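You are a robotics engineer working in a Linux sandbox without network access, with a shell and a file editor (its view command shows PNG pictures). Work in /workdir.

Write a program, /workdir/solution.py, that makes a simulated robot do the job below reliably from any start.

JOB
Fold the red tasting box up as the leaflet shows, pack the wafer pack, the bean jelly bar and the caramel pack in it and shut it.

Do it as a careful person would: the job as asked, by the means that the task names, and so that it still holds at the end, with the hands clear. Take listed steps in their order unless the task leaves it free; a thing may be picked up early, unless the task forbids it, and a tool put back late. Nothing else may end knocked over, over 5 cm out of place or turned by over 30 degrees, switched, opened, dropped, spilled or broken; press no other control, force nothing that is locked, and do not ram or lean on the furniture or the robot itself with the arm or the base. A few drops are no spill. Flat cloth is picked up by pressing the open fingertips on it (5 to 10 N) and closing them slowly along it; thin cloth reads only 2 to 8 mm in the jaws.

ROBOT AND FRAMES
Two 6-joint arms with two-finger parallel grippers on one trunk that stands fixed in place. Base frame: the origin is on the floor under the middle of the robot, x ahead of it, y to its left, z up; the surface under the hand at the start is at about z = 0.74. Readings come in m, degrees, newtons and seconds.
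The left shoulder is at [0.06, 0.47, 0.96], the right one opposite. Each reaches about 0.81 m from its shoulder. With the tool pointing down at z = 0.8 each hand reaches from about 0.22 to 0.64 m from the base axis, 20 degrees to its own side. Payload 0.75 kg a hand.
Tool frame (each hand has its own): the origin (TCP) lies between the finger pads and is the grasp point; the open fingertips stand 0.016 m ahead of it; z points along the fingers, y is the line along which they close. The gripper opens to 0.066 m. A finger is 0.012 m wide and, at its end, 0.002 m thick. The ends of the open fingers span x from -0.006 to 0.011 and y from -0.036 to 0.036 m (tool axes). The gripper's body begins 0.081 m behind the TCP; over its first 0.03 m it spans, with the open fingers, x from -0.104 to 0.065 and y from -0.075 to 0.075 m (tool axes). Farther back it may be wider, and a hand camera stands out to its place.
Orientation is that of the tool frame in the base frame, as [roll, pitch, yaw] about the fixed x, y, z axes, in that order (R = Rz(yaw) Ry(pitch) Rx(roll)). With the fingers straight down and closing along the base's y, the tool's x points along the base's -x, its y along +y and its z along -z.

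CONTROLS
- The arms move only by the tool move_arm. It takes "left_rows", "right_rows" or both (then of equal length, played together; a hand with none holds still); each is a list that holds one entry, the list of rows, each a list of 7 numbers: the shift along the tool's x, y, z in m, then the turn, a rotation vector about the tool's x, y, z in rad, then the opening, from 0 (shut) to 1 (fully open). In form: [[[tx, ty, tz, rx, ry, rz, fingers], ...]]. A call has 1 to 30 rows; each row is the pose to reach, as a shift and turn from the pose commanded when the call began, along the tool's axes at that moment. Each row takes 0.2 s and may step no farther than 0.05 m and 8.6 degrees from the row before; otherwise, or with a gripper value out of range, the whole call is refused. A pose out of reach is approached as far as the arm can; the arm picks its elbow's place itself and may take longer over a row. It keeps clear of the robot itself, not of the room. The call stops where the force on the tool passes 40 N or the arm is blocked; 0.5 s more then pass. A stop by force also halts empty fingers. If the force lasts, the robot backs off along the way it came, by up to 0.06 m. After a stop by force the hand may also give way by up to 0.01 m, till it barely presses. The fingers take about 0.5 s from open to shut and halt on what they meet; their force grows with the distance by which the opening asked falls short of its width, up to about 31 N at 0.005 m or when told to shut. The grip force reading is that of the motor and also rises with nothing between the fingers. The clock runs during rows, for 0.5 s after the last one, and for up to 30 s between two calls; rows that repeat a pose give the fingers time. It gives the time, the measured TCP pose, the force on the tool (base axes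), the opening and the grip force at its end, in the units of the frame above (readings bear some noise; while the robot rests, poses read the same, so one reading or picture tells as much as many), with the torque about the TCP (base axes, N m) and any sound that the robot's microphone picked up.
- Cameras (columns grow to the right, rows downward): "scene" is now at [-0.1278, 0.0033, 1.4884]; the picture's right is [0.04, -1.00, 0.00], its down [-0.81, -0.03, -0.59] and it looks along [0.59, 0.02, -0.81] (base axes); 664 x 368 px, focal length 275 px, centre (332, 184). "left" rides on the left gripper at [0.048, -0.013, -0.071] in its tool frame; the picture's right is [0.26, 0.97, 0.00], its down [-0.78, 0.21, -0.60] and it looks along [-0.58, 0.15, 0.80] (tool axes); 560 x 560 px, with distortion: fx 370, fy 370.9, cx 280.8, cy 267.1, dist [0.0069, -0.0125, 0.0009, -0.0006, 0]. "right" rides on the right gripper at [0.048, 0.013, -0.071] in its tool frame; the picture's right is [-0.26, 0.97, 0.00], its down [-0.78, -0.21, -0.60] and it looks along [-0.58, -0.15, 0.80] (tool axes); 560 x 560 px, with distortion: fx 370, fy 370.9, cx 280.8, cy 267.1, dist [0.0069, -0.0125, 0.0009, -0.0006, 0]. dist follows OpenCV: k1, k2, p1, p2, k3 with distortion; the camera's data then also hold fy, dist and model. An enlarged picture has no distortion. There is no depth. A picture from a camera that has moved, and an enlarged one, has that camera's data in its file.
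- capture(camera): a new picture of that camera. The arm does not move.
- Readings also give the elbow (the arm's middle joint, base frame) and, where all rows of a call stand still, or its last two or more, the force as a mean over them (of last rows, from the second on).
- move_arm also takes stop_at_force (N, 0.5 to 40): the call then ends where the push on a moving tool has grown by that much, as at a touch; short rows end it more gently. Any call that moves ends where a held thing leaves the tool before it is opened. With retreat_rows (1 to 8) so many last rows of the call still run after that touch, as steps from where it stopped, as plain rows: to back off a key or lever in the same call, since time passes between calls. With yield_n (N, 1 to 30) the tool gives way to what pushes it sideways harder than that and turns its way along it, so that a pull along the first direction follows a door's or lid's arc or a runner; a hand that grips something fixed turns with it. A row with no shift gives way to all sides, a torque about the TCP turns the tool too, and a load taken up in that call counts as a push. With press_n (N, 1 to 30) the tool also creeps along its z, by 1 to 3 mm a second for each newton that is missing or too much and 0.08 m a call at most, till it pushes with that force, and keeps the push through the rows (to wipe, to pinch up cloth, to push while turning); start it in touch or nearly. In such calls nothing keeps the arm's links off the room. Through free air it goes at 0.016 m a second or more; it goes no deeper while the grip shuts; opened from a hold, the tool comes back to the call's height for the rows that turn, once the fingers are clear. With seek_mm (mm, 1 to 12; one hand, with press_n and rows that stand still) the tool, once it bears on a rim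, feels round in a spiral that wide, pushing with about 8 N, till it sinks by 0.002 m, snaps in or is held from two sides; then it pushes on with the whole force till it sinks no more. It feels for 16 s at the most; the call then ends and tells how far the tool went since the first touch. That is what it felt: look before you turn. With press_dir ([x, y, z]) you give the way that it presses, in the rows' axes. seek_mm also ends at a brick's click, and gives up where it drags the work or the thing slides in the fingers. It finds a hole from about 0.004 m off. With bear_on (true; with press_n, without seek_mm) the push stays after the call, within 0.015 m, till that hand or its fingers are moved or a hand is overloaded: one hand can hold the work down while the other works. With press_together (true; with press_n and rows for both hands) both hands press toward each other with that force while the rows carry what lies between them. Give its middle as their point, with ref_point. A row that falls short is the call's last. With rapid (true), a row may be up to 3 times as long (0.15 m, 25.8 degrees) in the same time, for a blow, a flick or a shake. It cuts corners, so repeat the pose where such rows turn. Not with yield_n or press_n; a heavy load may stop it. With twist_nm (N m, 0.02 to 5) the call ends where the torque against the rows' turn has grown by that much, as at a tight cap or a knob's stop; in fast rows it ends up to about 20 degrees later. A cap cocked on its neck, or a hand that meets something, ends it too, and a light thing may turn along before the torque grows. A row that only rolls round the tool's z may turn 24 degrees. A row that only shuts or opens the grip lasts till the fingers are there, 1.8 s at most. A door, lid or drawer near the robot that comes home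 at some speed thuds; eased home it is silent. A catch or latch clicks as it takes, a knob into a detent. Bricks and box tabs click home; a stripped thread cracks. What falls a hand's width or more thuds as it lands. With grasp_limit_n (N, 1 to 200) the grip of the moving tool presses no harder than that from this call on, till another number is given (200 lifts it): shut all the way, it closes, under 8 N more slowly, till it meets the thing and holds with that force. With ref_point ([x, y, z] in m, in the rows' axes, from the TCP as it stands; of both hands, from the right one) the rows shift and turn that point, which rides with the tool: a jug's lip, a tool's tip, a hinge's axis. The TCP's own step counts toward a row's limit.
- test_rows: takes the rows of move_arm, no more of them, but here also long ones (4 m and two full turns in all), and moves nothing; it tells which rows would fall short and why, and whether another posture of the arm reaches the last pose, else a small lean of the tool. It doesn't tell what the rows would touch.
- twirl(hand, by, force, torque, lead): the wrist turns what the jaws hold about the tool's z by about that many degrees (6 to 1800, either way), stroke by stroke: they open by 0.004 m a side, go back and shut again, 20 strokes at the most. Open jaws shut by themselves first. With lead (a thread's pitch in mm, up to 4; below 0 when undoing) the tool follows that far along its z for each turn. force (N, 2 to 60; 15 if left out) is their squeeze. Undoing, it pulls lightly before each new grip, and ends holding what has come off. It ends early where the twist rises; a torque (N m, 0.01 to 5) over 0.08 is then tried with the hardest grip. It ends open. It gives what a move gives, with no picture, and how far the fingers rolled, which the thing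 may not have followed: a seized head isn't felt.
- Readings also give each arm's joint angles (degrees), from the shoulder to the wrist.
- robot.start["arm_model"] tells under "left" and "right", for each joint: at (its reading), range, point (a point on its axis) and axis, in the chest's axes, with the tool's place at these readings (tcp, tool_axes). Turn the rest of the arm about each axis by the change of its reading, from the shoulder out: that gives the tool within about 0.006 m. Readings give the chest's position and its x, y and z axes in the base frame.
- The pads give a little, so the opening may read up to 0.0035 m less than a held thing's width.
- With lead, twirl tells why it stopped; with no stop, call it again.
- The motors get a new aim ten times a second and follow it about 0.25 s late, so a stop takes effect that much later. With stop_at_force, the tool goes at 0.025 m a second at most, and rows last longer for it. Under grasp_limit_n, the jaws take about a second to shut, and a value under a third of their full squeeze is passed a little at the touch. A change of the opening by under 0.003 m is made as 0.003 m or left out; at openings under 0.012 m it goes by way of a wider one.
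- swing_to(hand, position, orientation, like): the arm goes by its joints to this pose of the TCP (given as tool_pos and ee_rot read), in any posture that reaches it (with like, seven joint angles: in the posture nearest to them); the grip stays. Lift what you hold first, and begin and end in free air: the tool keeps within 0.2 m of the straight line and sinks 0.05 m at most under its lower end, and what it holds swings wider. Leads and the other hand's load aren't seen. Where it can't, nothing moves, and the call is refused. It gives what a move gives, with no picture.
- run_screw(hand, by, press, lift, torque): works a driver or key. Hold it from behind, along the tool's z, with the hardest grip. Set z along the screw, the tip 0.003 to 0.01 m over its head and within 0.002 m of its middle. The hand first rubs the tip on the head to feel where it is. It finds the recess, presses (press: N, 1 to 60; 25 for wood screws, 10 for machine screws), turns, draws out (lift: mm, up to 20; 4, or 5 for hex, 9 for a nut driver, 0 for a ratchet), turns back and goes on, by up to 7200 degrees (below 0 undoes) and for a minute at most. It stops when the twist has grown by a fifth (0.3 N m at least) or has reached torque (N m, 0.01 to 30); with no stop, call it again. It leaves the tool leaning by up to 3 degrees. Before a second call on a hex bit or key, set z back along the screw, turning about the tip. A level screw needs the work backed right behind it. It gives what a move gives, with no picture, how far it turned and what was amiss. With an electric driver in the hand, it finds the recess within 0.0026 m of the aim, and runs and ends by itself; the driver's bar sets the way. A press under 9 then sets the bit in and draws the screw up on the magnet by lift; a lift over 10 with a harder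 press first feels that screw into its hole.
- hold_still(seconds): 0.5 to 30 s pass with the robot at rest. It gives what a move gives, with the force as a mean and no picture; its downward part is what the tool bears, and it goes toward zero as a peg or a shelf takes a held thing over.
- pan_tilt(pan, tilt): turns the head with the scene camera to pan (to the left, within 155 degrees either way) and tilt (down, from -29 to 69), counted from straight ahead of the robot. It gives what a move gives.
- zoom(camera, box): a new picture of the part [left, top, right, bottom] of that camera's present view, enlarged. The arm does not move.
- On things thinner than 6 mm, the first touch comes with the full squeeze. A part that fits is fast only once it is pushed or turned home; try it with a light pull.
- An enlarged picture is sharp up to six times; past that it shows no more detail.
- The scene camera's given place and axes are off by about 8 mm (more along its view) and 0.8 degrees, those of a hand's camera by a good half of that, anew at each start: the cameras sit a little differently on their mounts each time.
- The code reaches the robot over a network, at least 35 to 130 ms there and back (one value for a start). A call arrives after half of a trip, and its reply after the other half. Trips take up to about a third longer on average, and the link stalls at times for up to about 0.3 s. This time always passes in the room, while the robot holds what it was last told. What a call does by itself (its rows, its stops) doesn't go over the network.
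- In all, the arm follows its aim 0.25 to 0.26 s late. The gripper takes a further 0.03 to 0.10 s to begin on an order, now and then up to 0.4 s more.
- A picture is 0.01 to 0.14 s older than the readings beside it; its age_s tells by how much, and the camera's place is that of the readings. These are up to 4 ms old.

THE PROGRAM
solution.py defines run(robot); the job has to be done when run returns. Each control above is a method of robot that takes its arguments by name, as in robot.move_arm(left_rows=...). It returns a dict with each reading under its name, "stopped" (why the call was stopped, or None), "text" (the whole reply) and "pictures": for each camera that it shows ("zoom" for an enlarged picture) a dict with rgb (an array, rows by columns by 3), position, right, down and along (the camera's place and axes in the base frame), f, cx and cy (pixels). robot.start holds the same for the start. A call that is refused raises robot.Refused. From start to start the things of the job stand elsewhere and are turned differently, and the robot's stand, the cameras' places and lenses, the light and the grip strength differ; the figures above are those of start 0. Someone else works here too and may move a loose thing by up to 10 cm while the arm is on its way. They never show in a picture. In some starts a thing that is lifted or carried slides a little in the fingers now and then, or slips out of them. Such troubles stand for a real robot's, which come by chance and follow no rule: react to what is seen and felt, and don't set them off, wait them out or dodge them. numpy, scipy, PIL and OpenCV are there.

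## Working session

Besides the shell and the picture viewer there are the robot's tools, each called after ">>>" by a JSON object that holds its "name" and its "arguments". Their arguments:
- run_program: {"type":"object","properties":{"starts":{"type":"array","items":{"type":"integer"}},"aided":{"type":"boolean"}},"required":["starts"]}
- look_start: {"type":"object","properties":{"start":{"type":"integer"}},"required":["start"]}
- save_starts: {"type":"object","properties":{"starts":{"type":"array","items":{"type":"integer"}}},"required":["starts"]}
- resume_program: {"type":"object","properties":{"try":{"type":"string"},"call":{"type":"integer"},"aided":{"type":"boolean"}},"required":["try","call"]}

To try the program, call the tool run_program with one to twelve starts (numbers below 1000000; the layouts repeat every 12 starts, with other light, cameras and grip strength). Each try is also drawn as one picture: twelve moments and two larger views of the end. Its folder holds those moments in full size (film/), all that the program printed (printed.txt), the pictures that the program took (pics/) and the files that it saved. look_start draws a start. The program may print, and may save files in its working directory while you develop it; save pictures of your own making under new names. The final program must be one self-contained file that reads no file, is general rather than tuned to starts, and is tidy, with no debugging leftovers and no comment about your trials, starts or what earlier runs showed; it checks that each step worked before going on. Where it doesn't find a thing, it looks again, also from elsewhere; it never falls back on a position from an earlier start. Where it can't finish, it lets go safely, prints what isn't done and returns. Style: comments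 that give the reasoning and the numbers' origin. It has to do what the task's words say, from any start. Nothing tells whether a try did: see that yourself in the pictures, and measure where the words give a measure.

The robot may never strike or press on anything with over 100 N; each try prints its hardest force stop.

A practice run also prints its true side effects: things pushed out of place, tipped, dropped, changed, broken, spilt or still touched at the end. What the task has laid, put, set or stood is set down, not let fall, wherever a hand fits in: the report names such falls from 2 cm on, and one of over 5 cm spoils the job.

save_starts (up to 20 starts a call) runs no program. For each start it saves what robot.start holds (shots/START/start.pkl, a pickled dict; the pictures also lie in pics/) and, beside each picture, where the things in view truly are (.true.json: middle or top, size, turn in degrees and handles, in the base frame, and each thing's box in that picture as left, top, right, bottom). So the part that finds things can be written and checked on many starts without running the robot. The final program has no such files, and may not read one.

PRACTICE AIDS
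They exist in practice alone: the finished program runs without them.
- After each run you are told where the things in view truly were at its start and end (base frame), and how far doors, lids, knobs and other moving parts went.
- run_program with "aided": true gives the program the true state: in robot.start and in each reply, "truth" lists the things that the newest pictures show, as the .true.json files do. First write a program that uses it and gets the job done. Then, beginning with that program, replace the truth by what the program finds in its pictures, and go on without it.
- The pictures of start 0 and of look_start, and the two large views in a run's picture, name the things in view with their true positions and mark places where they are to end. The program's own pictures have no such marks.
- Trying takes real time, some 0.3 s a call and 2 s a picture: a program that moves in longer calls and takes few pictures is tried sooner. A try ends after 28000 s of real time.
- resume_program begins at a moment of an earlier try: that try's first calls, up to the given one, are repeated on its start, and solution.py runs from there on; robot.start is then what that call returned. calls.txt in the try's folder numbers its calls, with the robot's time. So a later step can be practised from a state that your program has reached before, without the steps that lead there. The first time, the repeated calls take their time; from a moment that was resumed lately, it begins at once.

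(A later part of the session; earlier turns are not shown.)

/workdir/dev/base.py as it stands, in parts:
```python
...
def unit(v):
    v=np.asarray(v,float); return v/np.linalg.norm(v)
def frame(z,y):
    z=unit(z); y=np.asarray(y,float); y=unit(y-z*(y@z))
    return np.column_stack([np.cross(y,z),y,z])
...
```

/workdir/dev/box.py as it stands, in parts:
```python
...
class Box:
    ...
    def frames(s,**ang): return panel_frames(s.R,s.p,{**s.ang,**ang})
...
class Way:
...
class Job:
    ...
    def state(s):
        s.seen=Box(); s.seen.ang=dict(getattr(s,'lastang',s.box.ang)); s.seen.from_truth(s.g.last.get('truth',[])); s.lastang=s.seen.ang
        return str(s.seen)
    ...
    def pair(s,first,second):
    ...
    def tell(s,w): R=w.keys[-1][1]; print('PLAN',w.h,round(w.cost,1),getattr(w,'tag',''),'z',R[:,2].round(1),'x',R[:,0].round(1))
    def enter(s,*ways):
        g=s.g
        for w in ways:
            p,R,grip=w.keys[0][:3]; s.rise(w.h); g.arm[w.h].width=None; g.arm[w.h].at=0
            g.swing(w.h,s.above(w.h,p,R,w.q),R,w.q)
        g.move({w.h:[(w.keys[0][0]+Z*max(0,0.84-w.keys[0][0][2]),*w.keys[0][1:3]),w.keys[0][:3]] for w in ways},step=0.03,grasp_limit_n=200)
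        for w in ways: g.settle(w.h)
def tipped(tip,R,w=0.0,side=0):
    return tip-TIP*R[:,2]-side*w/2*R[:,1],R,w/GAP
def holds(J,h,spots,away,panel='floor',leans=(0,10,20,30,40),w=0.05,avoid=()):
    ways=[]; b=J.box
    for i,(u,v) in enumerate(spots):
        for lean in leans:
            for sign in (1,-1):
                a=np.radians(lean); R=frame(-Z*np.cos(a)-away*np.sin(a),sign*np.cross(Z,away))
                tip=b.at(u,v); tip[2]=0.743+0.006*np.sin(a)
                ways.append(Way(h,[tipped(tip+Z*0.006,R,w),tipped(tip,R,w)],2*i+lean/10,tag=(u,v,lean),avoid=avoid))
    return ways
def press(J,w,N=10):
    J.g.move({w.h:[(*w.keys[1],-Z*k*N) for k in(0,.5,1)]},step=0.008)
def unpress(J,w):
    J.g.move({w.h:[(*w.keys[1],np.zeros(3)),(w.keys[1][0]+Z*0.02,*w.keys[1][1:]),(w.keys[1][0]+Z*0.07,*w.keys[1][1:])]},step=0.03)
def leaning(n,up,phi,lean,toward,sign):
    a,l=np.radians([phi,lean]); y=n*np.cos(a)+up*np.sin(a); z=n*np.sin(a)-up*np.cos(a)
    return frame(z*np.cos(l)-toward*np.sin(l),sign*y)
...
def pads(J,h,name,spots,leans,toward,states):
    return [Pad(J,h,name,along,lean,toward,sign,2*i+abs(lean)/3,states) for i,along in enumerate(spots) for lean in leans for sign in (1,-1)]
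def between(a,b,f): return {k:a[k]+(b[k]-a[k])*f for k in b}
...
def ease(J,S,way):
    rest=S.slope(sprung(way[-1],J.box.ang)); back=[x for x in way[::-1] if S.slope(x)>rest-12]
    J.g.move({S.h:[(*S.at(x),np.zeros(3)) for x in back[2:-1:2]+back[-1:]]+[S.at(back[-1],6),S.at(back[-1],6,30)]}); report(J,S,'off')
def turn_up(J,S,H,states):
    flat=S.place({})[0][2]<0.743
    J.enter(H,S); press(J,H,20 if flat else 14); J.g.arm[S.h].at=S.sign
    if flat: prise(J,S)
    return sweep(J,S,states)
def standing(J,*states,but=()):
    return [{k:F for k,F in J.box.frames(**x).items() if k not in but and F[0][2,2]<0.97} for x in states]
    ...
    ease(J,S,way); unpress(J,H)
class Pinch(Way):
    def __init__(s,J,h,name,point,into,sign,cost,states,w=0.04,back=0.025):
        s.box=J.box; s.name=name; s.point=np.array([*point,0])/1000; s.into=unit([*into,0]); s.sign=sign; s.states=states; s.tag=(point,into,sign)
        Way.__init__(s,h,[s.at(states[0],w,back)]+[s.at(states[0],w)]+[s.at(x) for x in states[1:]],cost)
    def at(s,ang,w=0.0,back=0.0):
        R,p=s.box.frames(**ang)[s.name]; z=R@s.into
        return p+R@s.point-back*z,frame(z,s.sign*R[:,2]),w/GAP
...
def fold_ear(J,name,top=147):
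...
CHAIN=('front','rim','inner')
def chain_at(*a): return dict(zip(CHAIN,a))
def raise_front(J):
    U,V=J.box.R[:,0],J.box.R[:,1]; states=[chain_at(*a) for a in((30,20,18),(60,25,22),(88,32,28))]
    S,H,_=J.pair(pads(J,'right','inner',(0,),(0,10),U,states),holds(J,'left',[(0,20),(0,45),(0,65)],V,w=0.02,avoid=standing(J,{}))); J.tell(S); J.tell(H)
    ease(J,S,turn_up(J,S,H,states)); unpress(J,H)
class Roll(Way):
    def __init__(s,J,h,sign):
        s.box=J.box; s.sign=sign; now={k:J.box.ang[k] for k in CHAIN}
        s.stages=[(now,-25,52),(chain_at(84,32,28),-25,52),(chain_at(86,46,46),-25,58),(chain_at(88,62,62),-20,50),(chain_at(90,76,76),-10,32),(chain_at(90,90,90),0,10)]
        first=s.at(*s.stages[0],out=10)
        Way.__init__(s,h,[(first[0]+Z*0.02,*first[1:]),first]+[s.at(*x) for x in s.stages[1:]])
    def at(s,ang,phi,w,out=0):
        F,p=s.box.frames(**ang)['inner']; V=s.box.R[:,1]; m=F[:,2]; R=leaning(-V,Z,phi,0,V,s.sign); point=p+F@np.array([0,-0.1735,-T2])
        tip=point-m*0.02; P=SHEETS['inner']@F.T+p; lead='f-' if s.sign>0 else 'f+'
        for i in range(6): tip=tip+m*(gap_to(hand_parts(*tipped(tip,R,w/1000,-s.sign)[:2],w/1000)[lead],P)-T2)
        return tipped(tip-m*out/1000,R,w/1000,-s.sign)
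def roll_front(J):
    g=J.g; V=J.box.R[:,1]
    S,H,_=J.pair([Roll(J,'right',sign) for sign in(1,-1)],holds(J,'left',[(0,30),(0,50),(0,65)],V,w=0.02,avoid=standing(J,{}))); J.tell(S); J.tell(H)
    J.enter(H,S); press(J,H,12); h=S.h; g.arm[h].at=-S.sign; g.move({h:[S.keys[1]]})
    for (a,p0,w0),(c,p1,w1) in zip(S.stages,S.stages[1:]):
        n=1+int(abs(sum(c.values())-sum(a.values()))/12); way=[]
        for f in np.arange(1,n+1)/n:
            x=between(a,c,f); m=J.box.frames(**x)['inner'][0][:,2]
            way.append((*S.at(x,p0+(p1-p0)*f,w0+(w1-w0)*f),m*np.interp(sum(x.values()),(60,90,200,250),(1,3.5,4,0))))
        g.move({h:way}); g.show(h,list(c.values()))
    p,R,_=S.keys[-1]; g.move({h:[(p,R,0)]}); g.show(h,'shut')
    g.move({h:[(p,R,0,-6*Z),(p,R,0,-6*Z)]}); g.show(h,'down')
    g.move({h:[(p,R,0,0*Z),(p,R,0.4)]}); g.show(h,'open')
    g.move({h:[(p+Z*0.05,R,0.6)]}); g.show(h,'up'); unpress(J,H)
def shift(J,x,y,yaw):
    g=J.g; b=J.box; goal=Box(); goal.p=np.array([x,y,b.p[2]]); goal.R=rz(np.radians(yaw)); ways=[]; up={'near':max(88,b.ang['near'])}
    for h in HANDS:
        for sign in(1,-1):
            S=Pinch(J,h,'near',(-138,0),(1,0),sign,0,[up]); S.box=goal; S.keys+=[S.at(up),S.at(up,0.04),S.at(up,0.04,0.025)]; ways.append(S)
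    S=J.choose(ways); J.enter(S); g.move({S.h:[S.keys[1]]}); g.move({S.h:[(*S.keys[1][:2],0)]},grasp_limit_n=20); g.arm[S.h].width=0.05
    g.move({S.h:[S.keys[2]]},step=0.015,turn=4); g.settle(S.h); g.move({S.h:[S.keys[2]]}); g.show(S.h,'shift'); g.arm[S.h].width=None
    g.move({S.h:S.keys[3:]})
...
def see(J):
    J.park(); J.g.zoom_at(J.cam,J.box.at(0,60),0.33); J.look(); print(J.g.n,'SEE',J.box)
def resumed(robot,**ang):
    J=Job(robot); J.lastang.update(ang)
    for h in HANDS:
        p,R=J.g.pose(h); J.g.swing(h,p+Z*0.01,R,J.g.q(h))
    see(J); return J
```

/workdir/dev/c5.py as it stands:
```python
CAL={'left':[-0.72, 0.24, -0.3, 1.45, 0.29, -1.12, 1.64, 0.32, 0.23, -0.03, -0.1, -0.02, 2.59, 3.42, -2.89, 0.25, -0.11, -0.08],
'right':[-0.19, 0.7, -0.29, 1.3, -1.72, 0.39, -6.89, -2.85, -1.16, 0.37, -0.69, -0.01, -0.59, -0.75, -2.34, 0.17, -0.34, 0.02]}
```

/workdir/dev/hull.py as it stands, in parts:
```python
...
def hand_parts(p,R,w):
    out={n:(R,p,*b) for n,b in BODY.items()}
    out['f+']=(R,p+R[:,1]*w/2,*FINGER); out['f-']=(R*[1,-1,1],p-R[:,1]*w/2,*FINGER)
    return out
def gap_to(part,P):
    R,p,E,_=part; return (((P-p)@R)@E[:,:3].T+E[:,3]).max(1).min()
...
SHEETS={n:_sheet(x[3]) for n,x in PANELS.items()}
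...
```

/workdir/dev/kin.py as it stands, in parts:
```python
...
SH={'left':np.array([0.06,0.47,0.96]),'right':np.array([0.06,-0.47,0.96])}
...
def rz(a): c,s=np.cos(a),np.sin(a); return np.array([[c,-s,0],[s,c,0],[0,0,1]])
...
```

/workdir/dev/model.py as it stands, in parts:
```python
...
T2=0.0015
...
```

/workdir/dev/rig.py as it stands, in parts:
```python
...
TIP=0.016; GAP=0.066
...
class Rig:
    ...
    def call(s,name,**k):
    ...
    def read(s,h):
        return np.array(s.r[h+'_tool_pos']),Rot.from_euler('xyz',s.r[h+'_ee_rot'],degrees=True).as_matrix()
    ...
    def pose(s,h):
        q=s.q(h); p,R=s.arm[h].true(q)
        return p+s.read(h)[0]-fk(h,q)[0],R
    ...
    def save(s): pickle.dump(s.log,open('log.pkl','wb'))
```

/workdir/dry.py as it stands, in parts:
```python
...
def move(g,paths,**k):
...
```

```bash
cd /workdir && cat > dev/e8.py <<'E'
def run(robot):
    J=resumed(robot,near=84,far=84,near_b=83,near_f=85,far_b=85,far_f=-12); g=J.g
    try:
        shift(J,0.365,0.012,0); see(J)
        if DRY: J.box.p[:2]=0.365,0.012; J.box.R=np.eye(3); J.look=lambda:None
        fold_ear(J,'far_f'); see(J)
        raise_front(J); see(J)
        if DRY: J.box.ang.update(front=42,rim=11,inner=9)
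        if J.box.ang['front']>30: roll_front(J); see(J)
    finally: g.save()
E
./mk box.py c5.py e8.py && python3 dry.py 5 039 74 | cut -c1-150 | tail -14; tail -1 runs/039_start5/calls.txt
```

```text
PLAN left 0.5 ((-138, 0), (1, 0), 1) z [ 0.  0. -1.] x [-0.  1.  0.]
PLAN gap 17 14
PLAN right 5.0 ((138, -114.2), (np.float64(-0.9902680687415704), np.float64(-0.13917310096006544)), 1) z [-0.1  0.1 -1. ] x [-0.5  0.8  0.2]
PLAN left 6.9 (-30, 50, 0) z [-0. -0. -1.] x [ 0. -1.  0.]
PLAN gap 26 10
PLAN right 1.3 (0, 0) z [ 0.  -0.3 -1. ] x [-1.  0.  0.]
PLAN left 9.0 (0, 65, 20) z [-0.  -0.3 -0.9] x [ 0.  -0.9  0.3]
PLAN gap 19 10
PLAN right 1.8  z [-0. -0. -1.] x [-1.  0.  0.]
PLAN left 8.0 (0, 65, 10) z [-0.  -0.2 -1. ] x [ 0.  -1.   0.2]
tight {}
left min [ -66.  -22.   75.  -28.   32. -145.] max [  1.  43. 127.   1.  74.  24.]
right min [  6. -20.  43. -15.  35. -58.] max [ 62.  58. 125.  38.  89. 100.]
dry ok
213 420.4 s move_arm
```

>>> {"name": "resume_program", "arguments": {"try": "039_start5", "call": 213, "aided": true}}

```text
start 5: the program ran to its end; ended at 540 s after 74 calls; force stops 0; side effects: none; picture: runs/040_start5/film.png
truly, at the start (base frame, m): red tasting box middle [0.399, 0.015, 0.741], turned -6.0 degrees; wafer pack middle [0.604, -0.246, 0.75], turned 32.0 degrees; red tasting box inside top [0.399, 0.017, 0.743], turned -6.0 degrees; bean jelly bar middle [0.367, -0.227, 0.75], turned -24.0 degrees; caramel pack middle [0.348, 0.454, 0.749], turned -6.0 degrees; red tasting box inner wall middle [0.383, -0.146, 0.741], turned to 0.0 degrees (shut 90.0, open 0.0); red tasting box wall top middle [0.385, -0.118, 0.741], turned to -0.0 degrees (shut 90.0, open 0.0); red tasting box front wall middle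 [0.388, -0.091, 0.741], turned to -0.0 degrees (shut 90.0, open 0.0); red tasting box left front ear middle [0.273, -0.08, 0.741], turned to -0.0 degrees (shut 90.0, open 0.0); red tasting box right front ear middle [0.504, -0.104, 0.741], turned to -0.0 degrees (shut 90.0, open 0.0); red tasting box left back ear middle [0.295, 0.132, 0.741], turned to 0.0 degrees (shut 90.0, open 0.0); red tasting box back wall middle [0.41, 0.121, 0.741], turned to -0.0 degrees (shut 90.0, open 0.0); red tasting box left lid wing middle [0.316, 0.235, 0.741], turned to 0.0 degrees (shut 90.0, open 0.0); red tasting box lid middle [0.421, 0.221, 0.741], turned to 0.0 degrees (shut 90.0, open 0.0); red tasting box left side middle [0.284, 0.027, 0.741], turned to 0.0 degrees (shut 90.0, open 0.0); red tasting box right side middle [0.515, 0.003, 0.741], turned to 0.0 degrees (shut 90.0, open 0.0)
truly, at the end (base frame, m): red tasting box middle [0.366, 0.01, 0.741], turned -1.0 degrees; wafer pack middle [0.604, -0.246, 0.75], turned 32.0 degrees; red tasting box inside top [0.366, 0.012, 0.743], turned -1.0 degrees; bean jelly bar middle [0.367, -0.227, 0.75], turned -24.0 degrees; caramel pack middle [0.348, 0.454, 0.749], turned -6.0 degrees; short divider middle [0.307, -0.47, 0.762], turned -90.0 degrees; short divider middle [0.343, -0.47, 0.762], turned -90.0 degrees; short divider middle [0.379, -0.47, 0.762], turned -90.0 degrees; short divider stand middle [0.343, -0.47, 0.748], turned -90.0 degrees; red tasting box lid flap middle [0.37, 0.314, 0.742], turned to 0.1 degrees (shut 90.0, open 0.0); clear cover middle [0.52, -0.47, 0.775], turned -90.0 degrees; red tasting box left lid wing middle [0.263, 0.222, 0.742], turned to 0.1 degrees (shut 90.0, open 0.0); red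 tasting box lid middle [0.369, 0.217, 0.742], turned to -0.1 degrees (shut 90.0, open 0.0); long divider middle [0.317, -0.76, 0.762], turned -90.0 degrees; long divider middle [0.353, -0.76, 0.762], turned -90.0 degrees; red tasting box right lid wing middle [0.475, 0.219, 0.742], turned to 0.1 degrees (shut 90.0, open 0.0)
truly, parts that move: red tasting box inner wall turns from 90 (shut) to 0 (open) degrees: 0 at the start, -1.2 to 62.1 on the way, 32.1 at the end; red tasting box wall top turns from 90 (shut) to 0 (open) degrees: -0 at the start, -1 to 97.4 on the way, 55 at the end; red tasting box front wall turns from 90 (shut) to 0 (open) degrees: -0 at the start, -0.1 to 90.7 on the way, 50 at the end; red tasting box left front ear turns from 90 (shut) to 0 (open) degrees: -0 at the start, -3.9 to 146.4 on the way, 86.7 at the end; red tasting box right front ear turns from 90 (shut) to 0 (open) degrees: -0 at the start, -27.9 to 146.5 on the way, 86.7 at the end; red tasting box left back ear turns from 90 (shut) to 0 (open) degrees: 0 at the start, -4.3 to 146.3 on the way, 82.9 at the end; red tasting box back wall turns from 90 (shut) to 0 (open) degrees: -0 at the start, -0.5 to 0.4 on the way, 0.1 at the end; red tasting box left lid wing turns from 90 (shut) to 0 (open) degrees: 0 at the start, 0 to 0.1 on the way, 0.1 at the end
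5,13,-1.0 far=86 near=84 far_b=85 near_b=83 far_f=84 near_f=85 rim=18 inner=24
43 down r10.5 ov12.8 f 0.0 e 0 0 1 365,13,-1.0 far=86 near=84 far_b=85 near_b=83 far_f=84 near_f=85 rim=4 inner=9
44 touch r-1.9 ov7.2 f 5.8 e -1 6 3 365,13,-1.0 far=86 near=84 far_b=85 near_b=83 far_f=84 near_f=85 rim=2 inner=7
45 [30, 20, 18] r-4.4 ov3.0 f 1.8 e 0 4 2 365,14,-1.1 far=86 near=84 far_b=85 near_b=83 far_f=84 near_f=85 front=21 rim=26 inner=26
46 [60, 25, 22] r-9.6 ov2.6 f 0.5 e -1 4 3 365,14,-1.0 far=86 near=84 far_b=85 near_b=83 far_f=86 near_f=85 front=60 rim=24 inner=22
47 [88, 32, 28] r-18.5 ov2.8 f 0.7 e -1 -2 0 365,14,-1.0 far=85 near=83 far_b=85 near_b=83 far_f=93 near_f=92 front=91 rim=26 inner=22
48 off r10.2 ov25.8 f 0.0 e 1 -1 -1 365,14,-1.0 far=85 near=83 far_b=85 near_b=83 far_f=87 near_f=87 front=44 rim=11 inner=11
54 SEE 366,10,-0.8 far=85 near=83 far_b=85 near_b=83 far_f=87 near_f=87 front=44 rim=11 inner=11
PLAN gap 19 10
PLAN right 1.8  z [-0. -0. -1.] x [-1.  0.  0.]
PLAN left 8.1 (0, 65, 10) z [-0.  -0.2 -1. ] x [-0.  -1.   0.2]
60 [84, 32, 28] r e -2.3 -0.9 -1.3 r 0 1 0 F -9 -11 4 w 52.0 0.1 366,11,-0.7 far=85 near=83 far_b=85 near_b=83 far_f=93 near_f=92 front=91 rim=25 inner=22
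61 [86, 46, 46] r e -1.5 -0.2 2.2 r 0 1 -1 F -5 -3 7 w 56.4 2.0 366,11,-0.7 far=85 near=84 far_b=85 near_b=83 far_f=94 near_f=97 front=90 rim=59 inner=25
62 [88, 62, 62] r e 1.0 -1.4 2.4 r 0 0 0 F -7 -5 6 w 50.6 1.5 366,11,-0.7 far=90 near=90 far_b=85 near_b=83 far_f=90 near_f=90 front=87 rim=94 inner=25
63 [90, 76, 76] r e 2.5 4.9 9.7 r -1 0 0 F -6 -7 7 w 32.1 2.0 366,11,-0.8 far=90 near=90 far_b=85 near_b=83 far_f=90 near_f=90 front=88 rim=97 inner=36
64 [90, 90, 90] r e 2.9 4.7 10.6 r -1 0 0 F -7 -9 7 w 18.3 28.4 366,11,-0.7 far=90 near=90 far_b=85 near_b=83 far_f=90 near_f=90 front=89 rim=97 inner=61
65 shut r e 2.9 4.6 10.6 r -1 0 0 F -7 -9 7 w 18.1 28.6 366,11,-0.7 far=90 near=90 far_b=85 near_b=83 far_f=90 near_f=90 front=89 rim=97 inner=61
66 down r e 2.9 4.4 10.7 r -1 -1 0 F 4 4 18 w 18.1 28.2 366,11,-0.7 far=90 near=90 far_b=85 near_b=83 far_f=90 near_f=90 front=89 rim=97 inner=62
67 open r e 2.4 5.2 10.3 r -1 -1 0 F 1 1 -1 w 26.5 1.5 366,11,-0.8 far=90 near=90 far_b=85 near_b=83 far_f=90 near_f=90 front=88 rim=96 inner=56
68 up r e -1.7 0.1 1.1 r 0 0 0 F 0 0 -5 w 39.2 0.0 366,11,-0.8 far=88 near=84 far_b=85 near_b=83 far_f=87 near_f=87 front=62 rim=65 inner=36
74 SEE 366,10,-0.9 far=88 near=84 far_b=85 near_b=83 far_f=87 near_f=87 front=62 rim=65 inner=36
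```

```bash
cd /workdir
python3 - <<'E'
s=open('dev/box.py').read()
i=s.index("class Roll("); j=s.index("def shift(")
s=s[:i]+'''class Roll(Way):
    def __init__(s,J,h,sign):
        s.box=J.box; s.sign=sign; now={k:J.box.ang[k] for k in CHAIN}
        s.stages=[(now,-25,52,38),(chain_at(88,26,22),-25,52,38),(chain_at(88,60,25),-25,60,39),(chain_at(88,95,26),-20,58,39),(chain_at(89,97,45),-14,45,39),(chain_at(89,97,62),-8,34,41)]
        first=s.at(*s.stages[0],out=10)
        Way.__init__(s,h,[(first[0]+Z*0.02,*first[1:]),first]+[s.at(*x) for x in s.stages[1:]]+[tipped(s.box.at(0,-78,9),leaning(-s.box.R[:,1],Z,0,0,Z,sign))])
    def at(s,ang,phi,w,r,out=0):
        F,p=s.box.frames(**ang)['inner']; V=s.box.R[:,1]; m=F[:,2]; R=leaning(-V,Z,phi,0,V,s.sign); point=p+F@np.array([0,-0.1375-r/1000,-T2])
        tip=point-m*0.02; P=SHEETS['inner']@F.T+p; lead='f-' if s.sign>0 else 'f+'
        for i in range(6): tip=tip+m*(gap_to(hand_parts(*tipped(tip,R,w/1000,-s.sign)[:2],w/1000)[lead],P)-T2)
        return tipped(tip-m*out/1000,R,w/1000,-s.sign)
def roll_front(J):
    g=J.g; V=J.box.R[:,1]
    S,H,_=J.pair([Roll(J,'right',sign) for sign in(1,-1)],holds(J,'left',[(0,20),(0,35),(0,50),(0,65)],V,w=0.02,avoid=standing(J,{}))); J.tell(S); J.tell(H)
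    J.enter(H,S); press(J,H,16); h=S.h; g.arm[h].at=-S.sign; g.move({h:[S.keys[1]]})
    def show(t):
        p,R=g.pose(h); tip=p+TIP*R[:,2]-S.sign*g.r[h+'_grip_width']/2*R[:,1]; J.state(); F,o=J.seen.frames()['inner']
        g.show(h,f'{t} r{-((tip-o)@F)[1]*1000-137.5:.1f} z{tip[2]*1000-743:.1f}')
    for (a,*x0),(c,*x1) in zip(S.stages,S.stages[1:]):
        n=1+int(abs(sum(c.values())-sum(a.values()))/12); way=[]
        for f in np.arange(1,n+1)/n:
            x=between(a,c,f); m=J.box.frames(**x)['inner'][0][:,2]
            way.append((*S.at(x,*(np.array(x0)*(1-f)+np.array(x1)*f)),m*np.interp(sum(x.values()),(60,90,200),(1,3,4.5))))
        g.move({h:way}); show(list(c.values()))
    p,R,w=S.keys[-2]; g.move({h:[(p,R,w,-4*V-6*Z),(p,R,w,-4*V-6*Z),(p,R,w,-4*V)]}); show('deep')
    p,R,_=S.keys[-1]; g.arm[h].width=0.2; g.move({h:[(p,R,0,-8*V+Z)]*5},grasp_limit_n=9); show('shut')
    g.move({h:[(p,R,0,-4*V+3*Z)]*2},grasp_limit_n=14); show('more')
    g.move({h:[(p,R,0,0*Z)]*2},grasp_limit_n=25); show('hard')
    g.move({h:[(p,R,0,-6*Z),(p,R,0,-6*Z)]}); show('down'); g.arm[h].width=None
    g.move({h:[(p,R,0,0*Z),(p,R,0.4)]}); show('open')
    g.move({h:[(p+Z*0.05,R,0.6)]}); g.show(h,'up'); unpress(J,H)
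'''+s[j:]
open('dev/box.py','w').write(s)
E
cat > dev/e8.py <<'E'
def run(robot):
    J=resumed(robot,near=83,far=85,near_b=83,near_f=87,far_b=85,far_f=87,front=44,rim=11,inner=11); g=J.g
    try:
        roll_front(J); see(J)
    finally: g.save()
E
./mk box.py c5.py e8.py && python3 dry.py 5 040 54 | cut -c1-150 | tail -14
```

```text
PLAN gap 18 13
PLAN right 1.8  z [-0. -0. -1.] x [-1.  0.  0.]
PLAN left 10.0 (0, 65, 10) z [-0.  -0.2 -1. ] x [-0.  -1.   0.2]
tight {}
left min [ -49.  -23.   87.  -11.   43. -134.] max [  1.  41. 127.  -1.  76.   1.]
right min [  6. -21.  74.  -5.  36.   5.] max [ 53.  45. 125.  37.  78.  53.]
dry ok
```

>>> {"name": "resume_program", "arguments": {"try": "040_start5", "call": 267, "aided": true}}

```text
start 5: the program ran to its end; ended at 548 s after 29 calls; force stops 0; side effects: none; picture: runs/041_start5/film.png
truly, at the start (base frame, m): red tasting box middle [0.399, 0.015, 0.741], turned -6.0 degrees; wafer pack middle [0.604, -0.246, 0.75], turned 32.0 degrees; red tasting box inside top [0.399, 0.017, 0.743], turned -6.0 degrees; bean jelly bar middle [0.367, -0.227, 0.75], turned -24.0 degrees; caramel pack middle [0.348, 0.454, 0.749], turned -6.0 degrees; red tasting box inner wall middle [0.383, -0.146, 0.741], turned to 0.0 degrees (shut 90.0, open 0.0); red tasting box wall top middle [0.385, -0.118, 0.741], turned to -0.0 degrees (shut 90.0, open 0.0); red tasting box front wall middle [0.388, -0.091, 0.741], turned to -0.0 degrees (shut 90.0, open 0.0); red tasting box left front ear middle [0.273, -0.08, 0.741], turned to -0.0 degrees (shut 90.0, open 0.0); red tasting box right front ear middle [0.504, -0.104, 0.741], turned to -0.0 degrees (shut 90.0, open 0.0); red tasting box left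 back ear middle [0.295, 0.132, 0.741], turned to 0.0 degrees (shut 90.0, open 0.0); red tasting box back wall middle [0.41, 0.121, 0.741], turned to -0.0 degrees (shut 90.0, open 0.0); red tasting box left lid wing middle [0.316, 0.235, 0.741], turned to 0.0 degrees (shut 90.0, open 0.0); red tasting box lid middle [0.421, 0.221, 0.741], turned to 0.0 degrees (shut 90.0, open 0.0); red tasting box left side middle [0.284, 0.027, 0.741], turned to 0.0 degrees (shut 90.0, open 0.0); red tasting box right side middle [0.515, 0.003, 0.741], turned to 0.0 degrees (shut 90.0, open 0.0)
truly, at the end (base frame, m): red tasting box middle [0.366, 0.008, 0.741], turned 0.0 degrees; wafer pack middle [0.604, -0.246, 0.75], turned 32.0 degrees; red tasting box inside top [0.366, 0.009, 0.743], turned 0.0 degrees; bean jelly bar middle [0.367, -0.227, 0.75], turned -24.0 degrees; caramel pack middle [0.348, 0.454, 0.749], turned -6.0 degrees; short divider middle [0.307, -0.47, 0.762], turned -90.0 degrees; short divider middle [0.343, -0.47, 0.762], turned -90.0 degrees; short divider middle [0.379, -0.47, 0.762], turned -90.0 degrees; short divider stand middle [0.343, -0.47, 0.748], turned -90.0 degrees; red tasting box lid flap middle [0.368, 0.311, 0.742], turned to 0.1 degrees (shut 90.0, open 0.0); clear cover middle [0.52, -0.47, 0.775], turned -90.0 degrees; red tasting box left lid wing middle [0.261, 0.219, 0.742], turned to 0.1 degrees (shut 90.0, open 0.0); red tasting box lid middle [0.367, 0.215, 0.742], turned to -0.2 degrees (shut 90.0, open 0.0); long divider middle [0.317, -0.76, 0.762], turned -90.0 degrees; long divider middle [0.353, -0.76, 0.762], turned -90.0 degrees; red tasting box right lid wing middle [0.473, 0.217, 0.742], turned to 0.1 degrees (shut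 90.0, open 0.0)
truly, parts that move: red tasting box inner wall turns from 90 (shut) to 0 (open) degrees: 0 at the start, -1.2 to 65.7 on the way, 35.8 at the end; red tasting box wall top turns from 90 (shut) to 0 (open) degrees: -0 at the start, -1 to 97.4 on the way, 55.6 at the end; red tasting box front wall turns from 90 (shut) to 0 (open) degrees: -0 at the start, -0.1 to 90.7 on the way, 50.1 at the end; red tasting box left front ear turns from 90 (shut) to 0 (open) degrees: -0 at the start, -0 to 96.3 on the way, 86.7 at the end; red tasting box right front ear turns from 90 (shut) to 0 (open) degrees: -0 at the start, -12.2 to 146.5 on the way, 86.7 at the end; red tasting box left back ear turns from 90 (shut) to 0 (open) degrees: 0 at the start, 0 to 82.9 on the way, 82.9 at the end; red tasting box back wall turns from 90 (shut) to 0 (open) degrees: -0 at the start, -0 to 0.4 on the way, 0.1 at the end; red tasting box left lid wing turns from 90 (shut) to 0 (open) degrees: 0 at the start, 0 to 0.1 on the way, 0.1 at the end
6 SEE 366,10,-0.8 far=85 near=83 far_b=85 near_b=83 far_f=87 near_f=87 front=44 rim=11 inner=11
PLAN gap 18 13
PLAN right 1.8  z [-0. -0. -1.] x [-1.  0.  0.]
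PLAN left 10.0 (0, 65, 10) z [-0.  -0.2 -1. ] x [-0.  -1.   0.2]
12 [88, 26, 22] r37.4 z82.2 r e -2.3 1.2 0.4 r 0 0 0 F -7 -10 3 w 51.9 0.1 366,11,-0.7 far=85 near=83 far_b=85 near_b=83 far_f=91 near_f=92 front=91 rim=22 inner=20
13 [88, 60, 25] r37.6 z58.5 r e -1.4 0.6 1.1 r 0 0 -1 F -7 -6 6 w 60.2 1.4 366,11,-0.7 far=85 near=83 far_b=85 near_b=83 far_f=94 near_f=96 front=90 rim=56 inner=26
14 [88, 95, 26] r36.3 z29.7 r e -0.0 -3.0 0.1 r 1 0 -1 F -6 -6 5 w 57.8 2.5 366,11,-0.7 far=90 near=90 far_b=85 near_b=83 far_f=90 near_f=90 front=88 rim=95 inner=29
15 [89, 97, 45] r34.8 z19.2 r e 2.1 -4.8 1.9 r 1 0 -1 F -7 -5 7 w 45.2 1.8 366,11,-0.7 far=90 near=90 far_b=85 near_b=83 far_f=90 near_f=90 front=88 rim=97 inner=50
16 [89, 97, 62] r34.8 z15.2 r e 3.2 -1.8 6.1 r 0 0 -1 F -6 -3 6 w 35.0 2.6 366,11,-0.7 far=90 near=90 far_b=85 near_b=83 far_f=90 near_f=90 front=89 rim=97 inner=61
17 deep r35.9 z14.3 r e 3.3 -1.1 5.3 r 1 -1 -1 F -1 2 -4 w 34.8 2.5 366,11,-0.7 far=90 near=90 far_b=85 near_b=83 far_f=90 near_f=90 front=89 rim=97 inner=62
18 shut r32.2 z17.7 r e 4.0 -0.9 10.4 r 1 -2 -2 F -6 4 6 w 30.1 6.1 366,9,-0.4 far=90 near=90 far_b=85 near_b=83 far_f=90 near_f=90 front=89 rim=96 inner=63
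19 more r31.1 z18.6 r e 3.8 2.6 11.1 r 0 -2 -1 F 0 4 2 w 20.4 8.7 366,8,-0.4 far=90 near=90 far_b=85 near_b=83 far_f=90 near_f=90 front=89 rim=96 inner=63
20 hard r31.0 z18.7 r e 4.1 2.4 11.1 r -1 -1 -1 F 0 -2 8 w 19.4 21.8 366,8,-0.4 far=90 near=90 far_b=85 near_b=83 far_f=90 near_f=90 front=89 rim=95 inner=65
21 down r30.8 z18.8 r e 4.1 2.2 11.2 r -1 -1 0 F 5 4 17 w 19.2 22.3 366,8,-0.4 far=90 near=90 far_b=85 near_b=83 far_f=90 near_f=90 front=89 rim=94 inner=66
22 open r34.5 z18.9 r e 2.1 5.4 11.1 r -1 -1 0 F -4 -5 0 w 26.7 1.5 366,8,-0.4 far=90 near=90 far_b=85 near_b=83 far_f=90 near_f=90 front=88 rim=92 inner=58
23 up r e -1.8 1.4 1.3 r 0 0 -1 F 1 0 -5 w 39.9 0.0 366,8,-0.4 far=88 near=84 far_b=85 near_b=83 far_f=87 near_f=87 front=56 rim=61 inner=37
29 SEE 366,7,-0.3 far=88 near=84 far_b=85 near_b=83 far_f=87 near_f=87 front=56 rim=61 inner=37
```

```bash
cd /workdir && ls runs/041_start5/pics | grep png | tr '\n' ' '; grep -n . runs/041_start5/calls.txt | tail -20 | head -14
```

```text
317_zoom.png 318_scene.png 323_zoom.png 347_zoom.png 277:277 522.9 s move_arm
278:278 523.8 s move_arm
279:279 525.8 s move_arm
280:280 527.3 s move_arm
281:281 529.2 s move_arm
282:282 530.5 s move_arm
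283:283 531.5 s move_arm
284:284 532.7 s move_arm
285:285 534.5 s move_arm
286:286 535.5 s move_arm
287:287 536.5 s move_arm
288:288 537.5 s move_arm
289:289 538.8 s move_arm
290:290 539.8 s move_arm
```

```bash
cd /workdir
python3 - <<'E'
s=open('dev/box.py').read()
i=s.index("    p,R,w=S.keys[-2]; g.move({h:[(p,R,w,-4*V"); j=s.index("    g.move({h:[(p+Z*0.05,R,0.6)]})")
s=s[:i]+'''    p,R,w=S.keys[-2]; tip=J.box.at(0,-73,12); g.arm[h].width=0.2
    def rock(phi): return tipped(tip,leaning(-V,Z,phi,0,Z,S.sign))
    g.move({h:[(*rock(2),-4*V-3*Z)]*3},grasp_limit_n=200); show('shut'); tip=J.box.at(0,-77,12)
    for phi in(-12,4,-10,3,-6,0):
        g.move({h:[(*rock(phi),0*Z)]*2},turn=4); show(phi)
    p,R,_=rock(0)
    g.move({h:[(p,R,0,-6*Z),(p,R,0,-6*Z)]}); show('down'); g.arm[h].width=None
    g.move({h:[(p,R,0,0*Z),(p,R,0.4)]}); show('open')
'''+s[j:]
s=s.replace("(now,-25,52,38),(chain_at(88,26,22),-25,52,38),(chain_at(88,60,25),-25,60,39),(chain_at(88,95,26),-20,58,39),(chain_at(89,97,45),-14,45,39),(chain_at(89,97,62),-8,34,41)","(now,-25,52,42),(chain_at(88,26,22),-25,52,42),(chain_at(88,60,25),-25,60,42),(chain_at(88,95,26),-15,60,42),(chain_at(89,97,45),-5,48,42),(chain_at(89,97,62),2,34,42)")
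open('dev/box.py','w').write(s)
E
./mk box.py c5.py e8.py && python3 dry.py 5 040 54 | cut -c1-150 | tail -14
```

```text
PLAN gap 26 13
PLAN right 1.8  z [-0. -0. -1.] x [-1.  0.  0.]
PLAN left 11.1 (0, 65, 20) z [-0.  -0.3 -0.9] x [-0.  -0.9  0.3]
tight {}
left min [ -46.  -23.   95.  -28.   33. -122.] max [  1.  38. 127.  -1.  76.   1.]
right min [  6. -21.  71.  -4.  36.   5.] max [ 54.  46. 125.  36.  78.  55.]
dry ok
```

>>> {"name": "resume_program", "arguments": {"try": "040_start5", "call": 267, "aided": true}}

```text
start 5: the program ran to its end; ended at 552 s after 32 calls; force stops 0; side effects: none; picture: runs/042_start5/film.png
truly, at the start (base frame, m): red tasting box middle [0.399, 0.015, 0.741], turned -6.0 degrees; wafer pack middle [0.604, -0.246, 0.75], turned 32.0 degrees; red tasting box inside top [0.399, 0.017, 0.743], turned -6.0 degrees; bean jelly bar middle [0.367, -0.227, 0.75], turned -24.0 degrees; caramel pack middle [0.348, 0.454, 0.749], turned -6.0 degrees; red tasting box inner wall middle [0.383, -0.146, 0.741], turned to 0.0 degrees (shut 90.0, open 0.0); red tasting box wall top middle [0.385, -0.118, 0.741], turned to -0.0 degrees (shut 90.0, open 0.0); red tasting box front wall middle [0.388, -0.091, 0.741], turned to -0.0 degrees (shut 90.0, open 0.0); red tasting box left front ear middle [0.273, -0.08, 0.741], turned to -0.0 degrees (shut 90.0, open 0.0); red tasting box right front ear middle [0.504, -0.104, 0.741], turned to -0.0 degrees (shut 90.0, open 0.0); red tasting box left back ear middle [0.295, 0.132, 0.741], turned to 0.0 degrees (shut 90.0, open 0.0); red tasting box back wall middle [0.41, 0.121, 0.741], turned to -0.0 degrees (shut 90.0, open 0.0); red tasting box left lid wing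 middle [0.316, 0.235, 0.741], turned to 0.0 degrees (shut 90.0, open 0.0); red tasting box lid middle [0.421, 0.221, 0.741], turned to 0.0 degrees (shut 90.0, open 0.0); red tasting box left side middle [0.284, 0.027, 0.741], turned to 0.0 degrees (shut 90.0, open 0.0); red tasting box right side middle [0.515, 0.003, 0.741], turned to 0.0 degrees (shut 90.0, open 0.0)
truly, at the end (base frame, m): red tasting box middle [0.365, 0.007, 0.741], turned -1.0 degrees; wafer pack middle [0.604, -0.246, 0.75], turned 32.0 degrees; red tasting box inside top [0.365, 0.009, 0.743], turned -1.0 degrees; bean jelly bar middle [0.367, -0.227, 0.75], turned -24.0 degrees; caramel pack middle [0.348, 0.454, 0.749], turned -6.0 degrees; short divider middle [0.307, -0.47, 0.762], turned -90.0 degrees; short divider middle [0.343, -0.47, 0.762], turned -90.0 degrees; short divider middle [0.379, -0.47, 0.762], turned -90.0 degrees; short divider stand middle [0.343, -0.47, 0.748], turned -90.0 degrees; red tasting box lid flap middle [0.37, 0.311, 0.742], turned to 0.1 degrees (shut 90.0, open 0.0); clear cover middle [0.52, -0.47, 0.775], turned -90.0 degrees; red tasting box left lid wing middle [0.262, 0.219, 0.742], turned to 0.1 degrees (shut 90.0, open 0.0); red tasting box lid middle [0.368, 0.215, 0.742], turned to -0.1 degrees (shut 90.0, open 0.0); long divider middle [0.317, -0.76, 0.762], turned -90.0 degrees; long divider middle [0.353, -0.76, 0.762], turned -90.0 degrees; red tasting box right lid wing middle [0.474, 0.216, 0.742], turned to 0.1 degrees (shut 90.0, open 0.0)
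truly, parts that move: red tasting box inner wall turns from 90 (shut) to 0 (open) degrees: 0 at the start, 0 to 108.3 on the way, 98.3 at the end; red tasting box wall top turns from 90 (shut) to 0 (open) degrees: -0 at the start, -0 to 97.5 on the way, 80.8 at the end; red tasting box front wall turns from 90 (shut) to 0 (open) degrees: -0 at the start, -0 to 90.6 on the way, 89.5 at the end; red tasting box left front ear turns from 90 (shut) to 0 (open) degrees: -0 at the start, -0 to 96.5 on the way, 89.6 at the end; red tasting box right front ear turns from 90 (shut) to 0 (open) degrees: -0 at the start, -0 to 93.9 on the way, 89.6 at the end; red tasting box left back ear turns from 90 (shut) to 0 (open) degrees: 0 at the start, 0 to 82.9 on the way, 82.9 at the end; red tasting box back wall turns from 90 (shut) to 0 (open) degrees: -0 at the start, -0 to 0.6 on the way, 0.1 at the end; red tasting box left lid wing turns from 90 (shut) to 0 (open) degrees: 0 at the start, 0 to 0.1 on the way, 0.1 at the end
9  0.3]
12 [88, 26, 22] r38.5 z83.2 r e -4.2 -0.8 -1.4 r 0 1 0 F -6 -9 3 w 51.9 0.1 366,11,-0.7 far=85 near=83 far_b=85 near_b=83 far_f=91 near_f=92 front=91 rim=22 inner=20
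13 [88, 60, 25] r38.4 z56.0 r e -3.5 -1.3 -1.0 r 1 1 -1 F -5 -5 6 w 60.2 1.2 366,11,-0.7 far=85 near=84 far_b=85 near_b=83 far_f=94 near_f=96 front=90 rim=59 inner=26
14 [88, 95, 26] r37.9 z25.1 r e -0.3 -5.6 -1.1 r 1 0 -1 F -6 -5 5 w 60.4 2.1 366,11,-0.7 far=90 near=90 far_b=85 near_b=83 far_f=90 near_f=90 front=88 rim=97 inner=33
15 [89, 97, 45] r37.2 z14.5 r e 2.0 -7.6 1.1 r 1 0 0 F -7 -4 5 w 48.8 1.5 366,11,-0.7 far=90 near=90 far_b=85 near_b=83 far_f=90 near_f=90 front=89 rim=98 inner=57
16 [89, 97, 62] r36.2 z13.9 r e 2.4 -1.6 6.1 r 1 -1 -1 F -6 -3 6 w 35.2 3.2 366,10,-0.7 far=90 near=90 far_b=85 near_b=83 far_f=90 near_f=90 front=89 rim=97 inner=62
17 shut r34.9 z15.0 r e 1.7 -2.5 5.0 r 1 -1 -1 F -8 -5 8 w 20.1 32.8 365,8,-0.8 far=89 near=89 far_b=85 near_b=83 far_f=90 near_f=90 front=89 rim=91 inner=71
18 -12 r33.3 z16.8 r e 2.2 -1.8 5.2 r 1 0 -1 F 7 8 2 w 11.3 32.7 366,8,-0.6 far=88 near=88 far_b=85 near_b=83 far_f=90 near_f=90 front=90 rim=70 inner=108
NOTE 19 heard click, click
19 4 r34.5 z14.1 r e 2.5 -3.6 3.9 r 0 0 0 F -8 -12 5 w 8.6 32.7 366,8,-0.5 far=89 near=89 far_b=85 near_b=83 far_f=90 near_f=90 front=90 rim=81 inner=100
20 -10 r34.5 z14.5 r e 2.3 -2.4 3.1 r 1 0 0 F 10 12 -2 w 10.4 32.7 366,8,-0.5 far=89 near=89 far_b=85 near_b=83 far_f=90 near_f=90 front=90 rim=80 inner=100
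21 3 r34.9 z13.7 r e 2.6 -3.3 3.4 r 0 0 0 F -7 -12 4 w 8.4 33.3 365,8,-0.7 far=89 near=89 far_b=85 near_b=83 far_f=90 near_f=90 front=90 rim=81 inner=99
22 -6 r36.0 z12.7 r e 2.4 -2.9 1.8 r 1 0 0 F 9 10 -3 w 8.9 32.8 365,8,-0.7 far=89 near=89 far_b=85 near_b=83 far_f=90 near_f=90 front=90 rim=81 inner=100
23 0 r36.1 z12.5 r e 2.2 -3.6 2.0 r 0 0 0 F -6 -10 2 w 8.3 32.7 365,8,-0.8 far=89 near=89 far_b=85 near_b=83 far_f=90 near_f=90 front=90 rim=81 inner=99
24 down r36.1 z12.6 r e 2.2 -3.7 2.1 r 0 0 0 F 2 -1 9 w 8.3 33.0 365,8,-0.8 far=89 near=89 far_b=85 near_b=83 far_f=90 near_f=90 front=90 rim=81 inner=99
25 open r36.9 z12.1 r e -0.9 -1.7 1.7 r 0 0 0 F -1 -3 -3 w 26.3 0.0 365,8,-0.8 far=89 near=89 far_b=85 near_b=83 far_f=90 near_f=90 front=90 rim=81 inner=98
26 up r e -1.7 -2.4 -0.1 r 1 0 0 F -1 -1 -5 w 40.0 0.1 365,8,-0.8 far=89 near=89 far_b=85 near_b=83 far_f=90 near_f=90 front=90 rim=81 inner=98
32 SEE 365,8,-0.7 far=89 near=89 far_b=85 near_b=83 far_f=90 near_f=90 front=90 rim=81 inner=98
```

```bash
cd /workdir
python3 - <<'E'
s=open('dev/box.py').read()
i=s.index("class Pinch")
s=s[:i]+'''def fold_lid_part(J,name,top):
    b=J.box; U,V=b.R[:,0],b.R[:,1]; states=[{name:x} for x in(50,100,top) if x>b.ang[name]]; avoid=standing(J,{},states[-1])
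    back=unit([*(SH['right']-b.at(0,190))[:2],0]); s={'near_w':-1,'far_w':1,'flap':0}[name]
    ways=pads(J,'left',name,(235,250) if s else (0,),(0,10,20) if s else (0,10,-10),V if s else U,states)
    spots=[(-s*u,v) for u in (20,45) for v in(195,175)] if s else [(0,205),(0,190)]
    S,H,_=J.pair(ways,[w for away in(-V,back) for w in holds(J,'right',spots,away,leans=(25,32,40),w=0.04,avoid=avoid)]); J.tell(S); J.tell(H)
    way=turn_up(J,S,H,states); J.g.call('hold_still',seconds=10); J.g.show(S.h,'dwell')
    ease(J,S,way); unpress(J,H)
'''+s[i:]
s=s.replace("    for phi in(-12,4,-10,3,-6,0):\n        g.move({h:[(*rock(phi),0*Z)]*2},turn=4); show(phi)\n","    for phi in(-12,4,-12,4):\n        r=g.move({h:[(*rock(phi),0*Z)]*2},turn=4); show(phi)\n        if phi>0 and g.r[h+'_grip_width']<0.0105: break\n")
open('dev/box.py','w').write(s)
E
cat > dev/e8.py <<'E'
def run(robot):
    J=resumed(robot,near=89,far=89,near_b=83,near_f=90,far_b=85,far_f=90,front=90,rim=81,inner=98); g=J.g
    try:
        shift(J,0.385,-0.06,0); see(J)
        if DRY: J.box.p[:2]=0.385,-0.06; J.box.R=np.eye(3); J.look=lambda:None
        for name,top in (('near_w',156),('far_w',156),('flap',168)):
            for i in range(2):
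                fold_lid_part(J,name,top); see(J)
                if DRY: J.box.ang[name]=95
                if J.box.ang[name]>80: break
    finally: g.save()
E
./mk box.py c5.py e8.py && python3 dry.py 5 042 32 | cut -c1-150 | tail -24
```

```text
PLAN left 0.5 ((-138, 0), (1, 0), 1) z [ 0.  0. -1.] x [-0.  1.  0.]
PLAN gap 15 30
PLAN left 11.9 (250, 0) z [-0.3  0.  -1. ] x [ 0. -1.  0.]
PLAN right 11.1 (20, 175, 40) z [ 0.   0.6 -0.8] x [-0.   0.8  0.6]
PLAN gap 17 17
PLAN left 5.0 (235, 10) z [ 0.3 -0.2 -0.9] x [ 0.   1.  -0.2]
PLAN right 9.1 (-20, 175, 40) z [ 0.   0.6 -0.8] x [-0.   0.8  0.6]
PLAN gap -2 131
PLAN left 1.2 (0, 0) z [ 0.   0.3 -1. ] x [-1.  0.  0.]
PLAN right 9.9 (0, 190, 40) z [ 0.   0.6 -0.8] x [ 0.  -0.8 -0.6]
tight {(19, 'plate left'): 6, (21, 'plate left'): 7, (23, 'plate left'): 5, (24, 'plate left'): 6, (26, 'plate left'): 5, (27, 'plate left'): 6, (73, 
left min [ -66.  -23.   45.  -18.   28. -153.] max [  1.  57. 127.  13.  79.  68.]
right min [  6. -21.  49.  -2.  34. -61.] max [ 56.  66. 125.  42.  78. 124.]
dry ok
```

```bash
cd /workdir && python3 - <<'E'
s=open('dev/box.py').read()
s=s.replace("""def holds(J,h,spots,away,panel='floor',leans=(0,10,20,30,40),w=0.05,avoid=()):""","""def holds(J,h,spots,away,panel='floor',leans=(0,10,20,30,40),w=0.05,avoid=(),rolls=(0,180)):""")
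s=s.replace("""            for sign in (1,-1):
                a=np.radians(lean); R=frame(-Z*np.cos(a)-away*np.sin(a),sign*np.cross(Z,away))""","""            for roll in rolls:
                a=np.radians(lean); R=frame(-Z*np.cos(a)-away*np.sin(a),np.cross(Z,away))@rz(np.radians(roll))""")
s=s.replace("tag=(u,v,lean),avoid","tag=(u,v,lean,roll),avoid")
s=s.replace("holds(J,'right',spots,away,leans=(25,32,40),w=0.04,avoid=avoid)]","holds(J,'right',spots,away,leans=(24,30,36),w=0.04 if s else 0,avoid=avoid,rolls=(0,180) if s else range(0,360,45))]")
s=s.replace("[(0,205),(0,190)]","[(0,195),(0,180)]")
open('dev/box.py','w').write(s)
E
sed -i 's/0\.385,-0\.06/0.39,-0.07/g' dev/e8.py; ./mk box.py c5.py e8.py && python3 dry.py 5 042 32 | cut -c1-250 | tail -24
```

```text
PLAN right 0.7 ((-138, 0), (1, 0), -1) z [ 0.  0. -1.] x [ 0. -1. -0.]
PLAN gap 14 24
PLAN left 3.5 (235, 0) z [-0.3  0.  -1. ] x [ 0. -1.  0.]
PLAN right 10.9 (20, 175, 36, 0) z [ 0.   0.6 -0.8] x [0.  0.8 0.6]
PLAN gap 19 17
PLAN left 8.1 (250, 10) z [ 0.3 -0.2 -0.9] x [-0.  -1.   0.2]
PLAN right 8.7 (-20, 175, 36, 0) z [ 0.   0.6 -0.8] x [0.  0.8 0.6]
PLAN gap 4 77
PLAN left 4.5 (0, 10) z [-0.2  0.3 -0.9] x [-1.  -0.   0.2]
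PLAN right 6.5 (0, 180, 36, 225) z [ 0.3  0.5 -0.8] x [-0.9 -0.2 -0.4]
tight {(74, 'hands'): 4, (76, 'hands'): 6}
left min [ -57.  -23.   68.  -22.   31. -154.] max [  1.  49. 127.  13.  76.   1.]
right min [  6. -21.  46.  -2.  26. -31.] max [ 66.  66. 125.  34.  78. 128.]
dry ok
```

```bash
cd /workdir && python3 - <<'E'
s=open('dev/box.py').read()
s=s.replace("(235,250) if s else (0,),","(235,250) if s else (0,20,-20),")
s=s.replace("[(0,195),(0,180)]","[(0,190),(20,190),(-20,190)]").replace("leans=(24,30,36)","leans=(30,38)")
open('dev/box.py','w').write(s)
E
./mk box.py c5.py e8.py && time python3 dry.py 5 042 32 | cut -c1-250 | tail -14
```

```text
PLAN right 0.7 ((-138, 0), (1, 0), -1) z [ 0.  0. -1.] x [ 0. -1. -0.]
PLAN gap 17 22
PLAN left 8.8 (235, 10) z [-0.3 -0.2 -0.9] x [-0.   1.  -0.2]
PLAN right 10.4 (20, 175, 38, 0) z [ 0.   0.6 -0.8] x [0.  0.8 0.6]
PLAN gap 22 17
PLAN left 8.1 (250, 10) z [ 0.3 -0.2 -0.9] x [-0.  -1.   0.2]
PLAN right 8.9 (-20, 175, 38, 0) z [ 0.   0.6 -0.8] x [0.  0.8 0.6]
PLAN gap 6 63
PLAN left 6.4 (20, 10) z [-0.2  0.3 -0.9] x [-1.  -0.   0.2]
PLAN right 4.7 (0, 190, 38, 225) z [ 0.3  0.5 -0.8] x [-0.9 -0.1 -0.4]
tight {(74, 'hands'): 6, (76, 'hands'): 7}
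left min [ -54.  -23.   68.  -25.   17. -123.] max [  1.  49. 127.   2.  76.  65.]
right min [  6. -21.  49.  -2.  24. -31.] max [ 66.  65. 125.  39.  78. 125.]
dry ok
real	0m14.251s
user	0m14.432s
sys	0m0.021s
```

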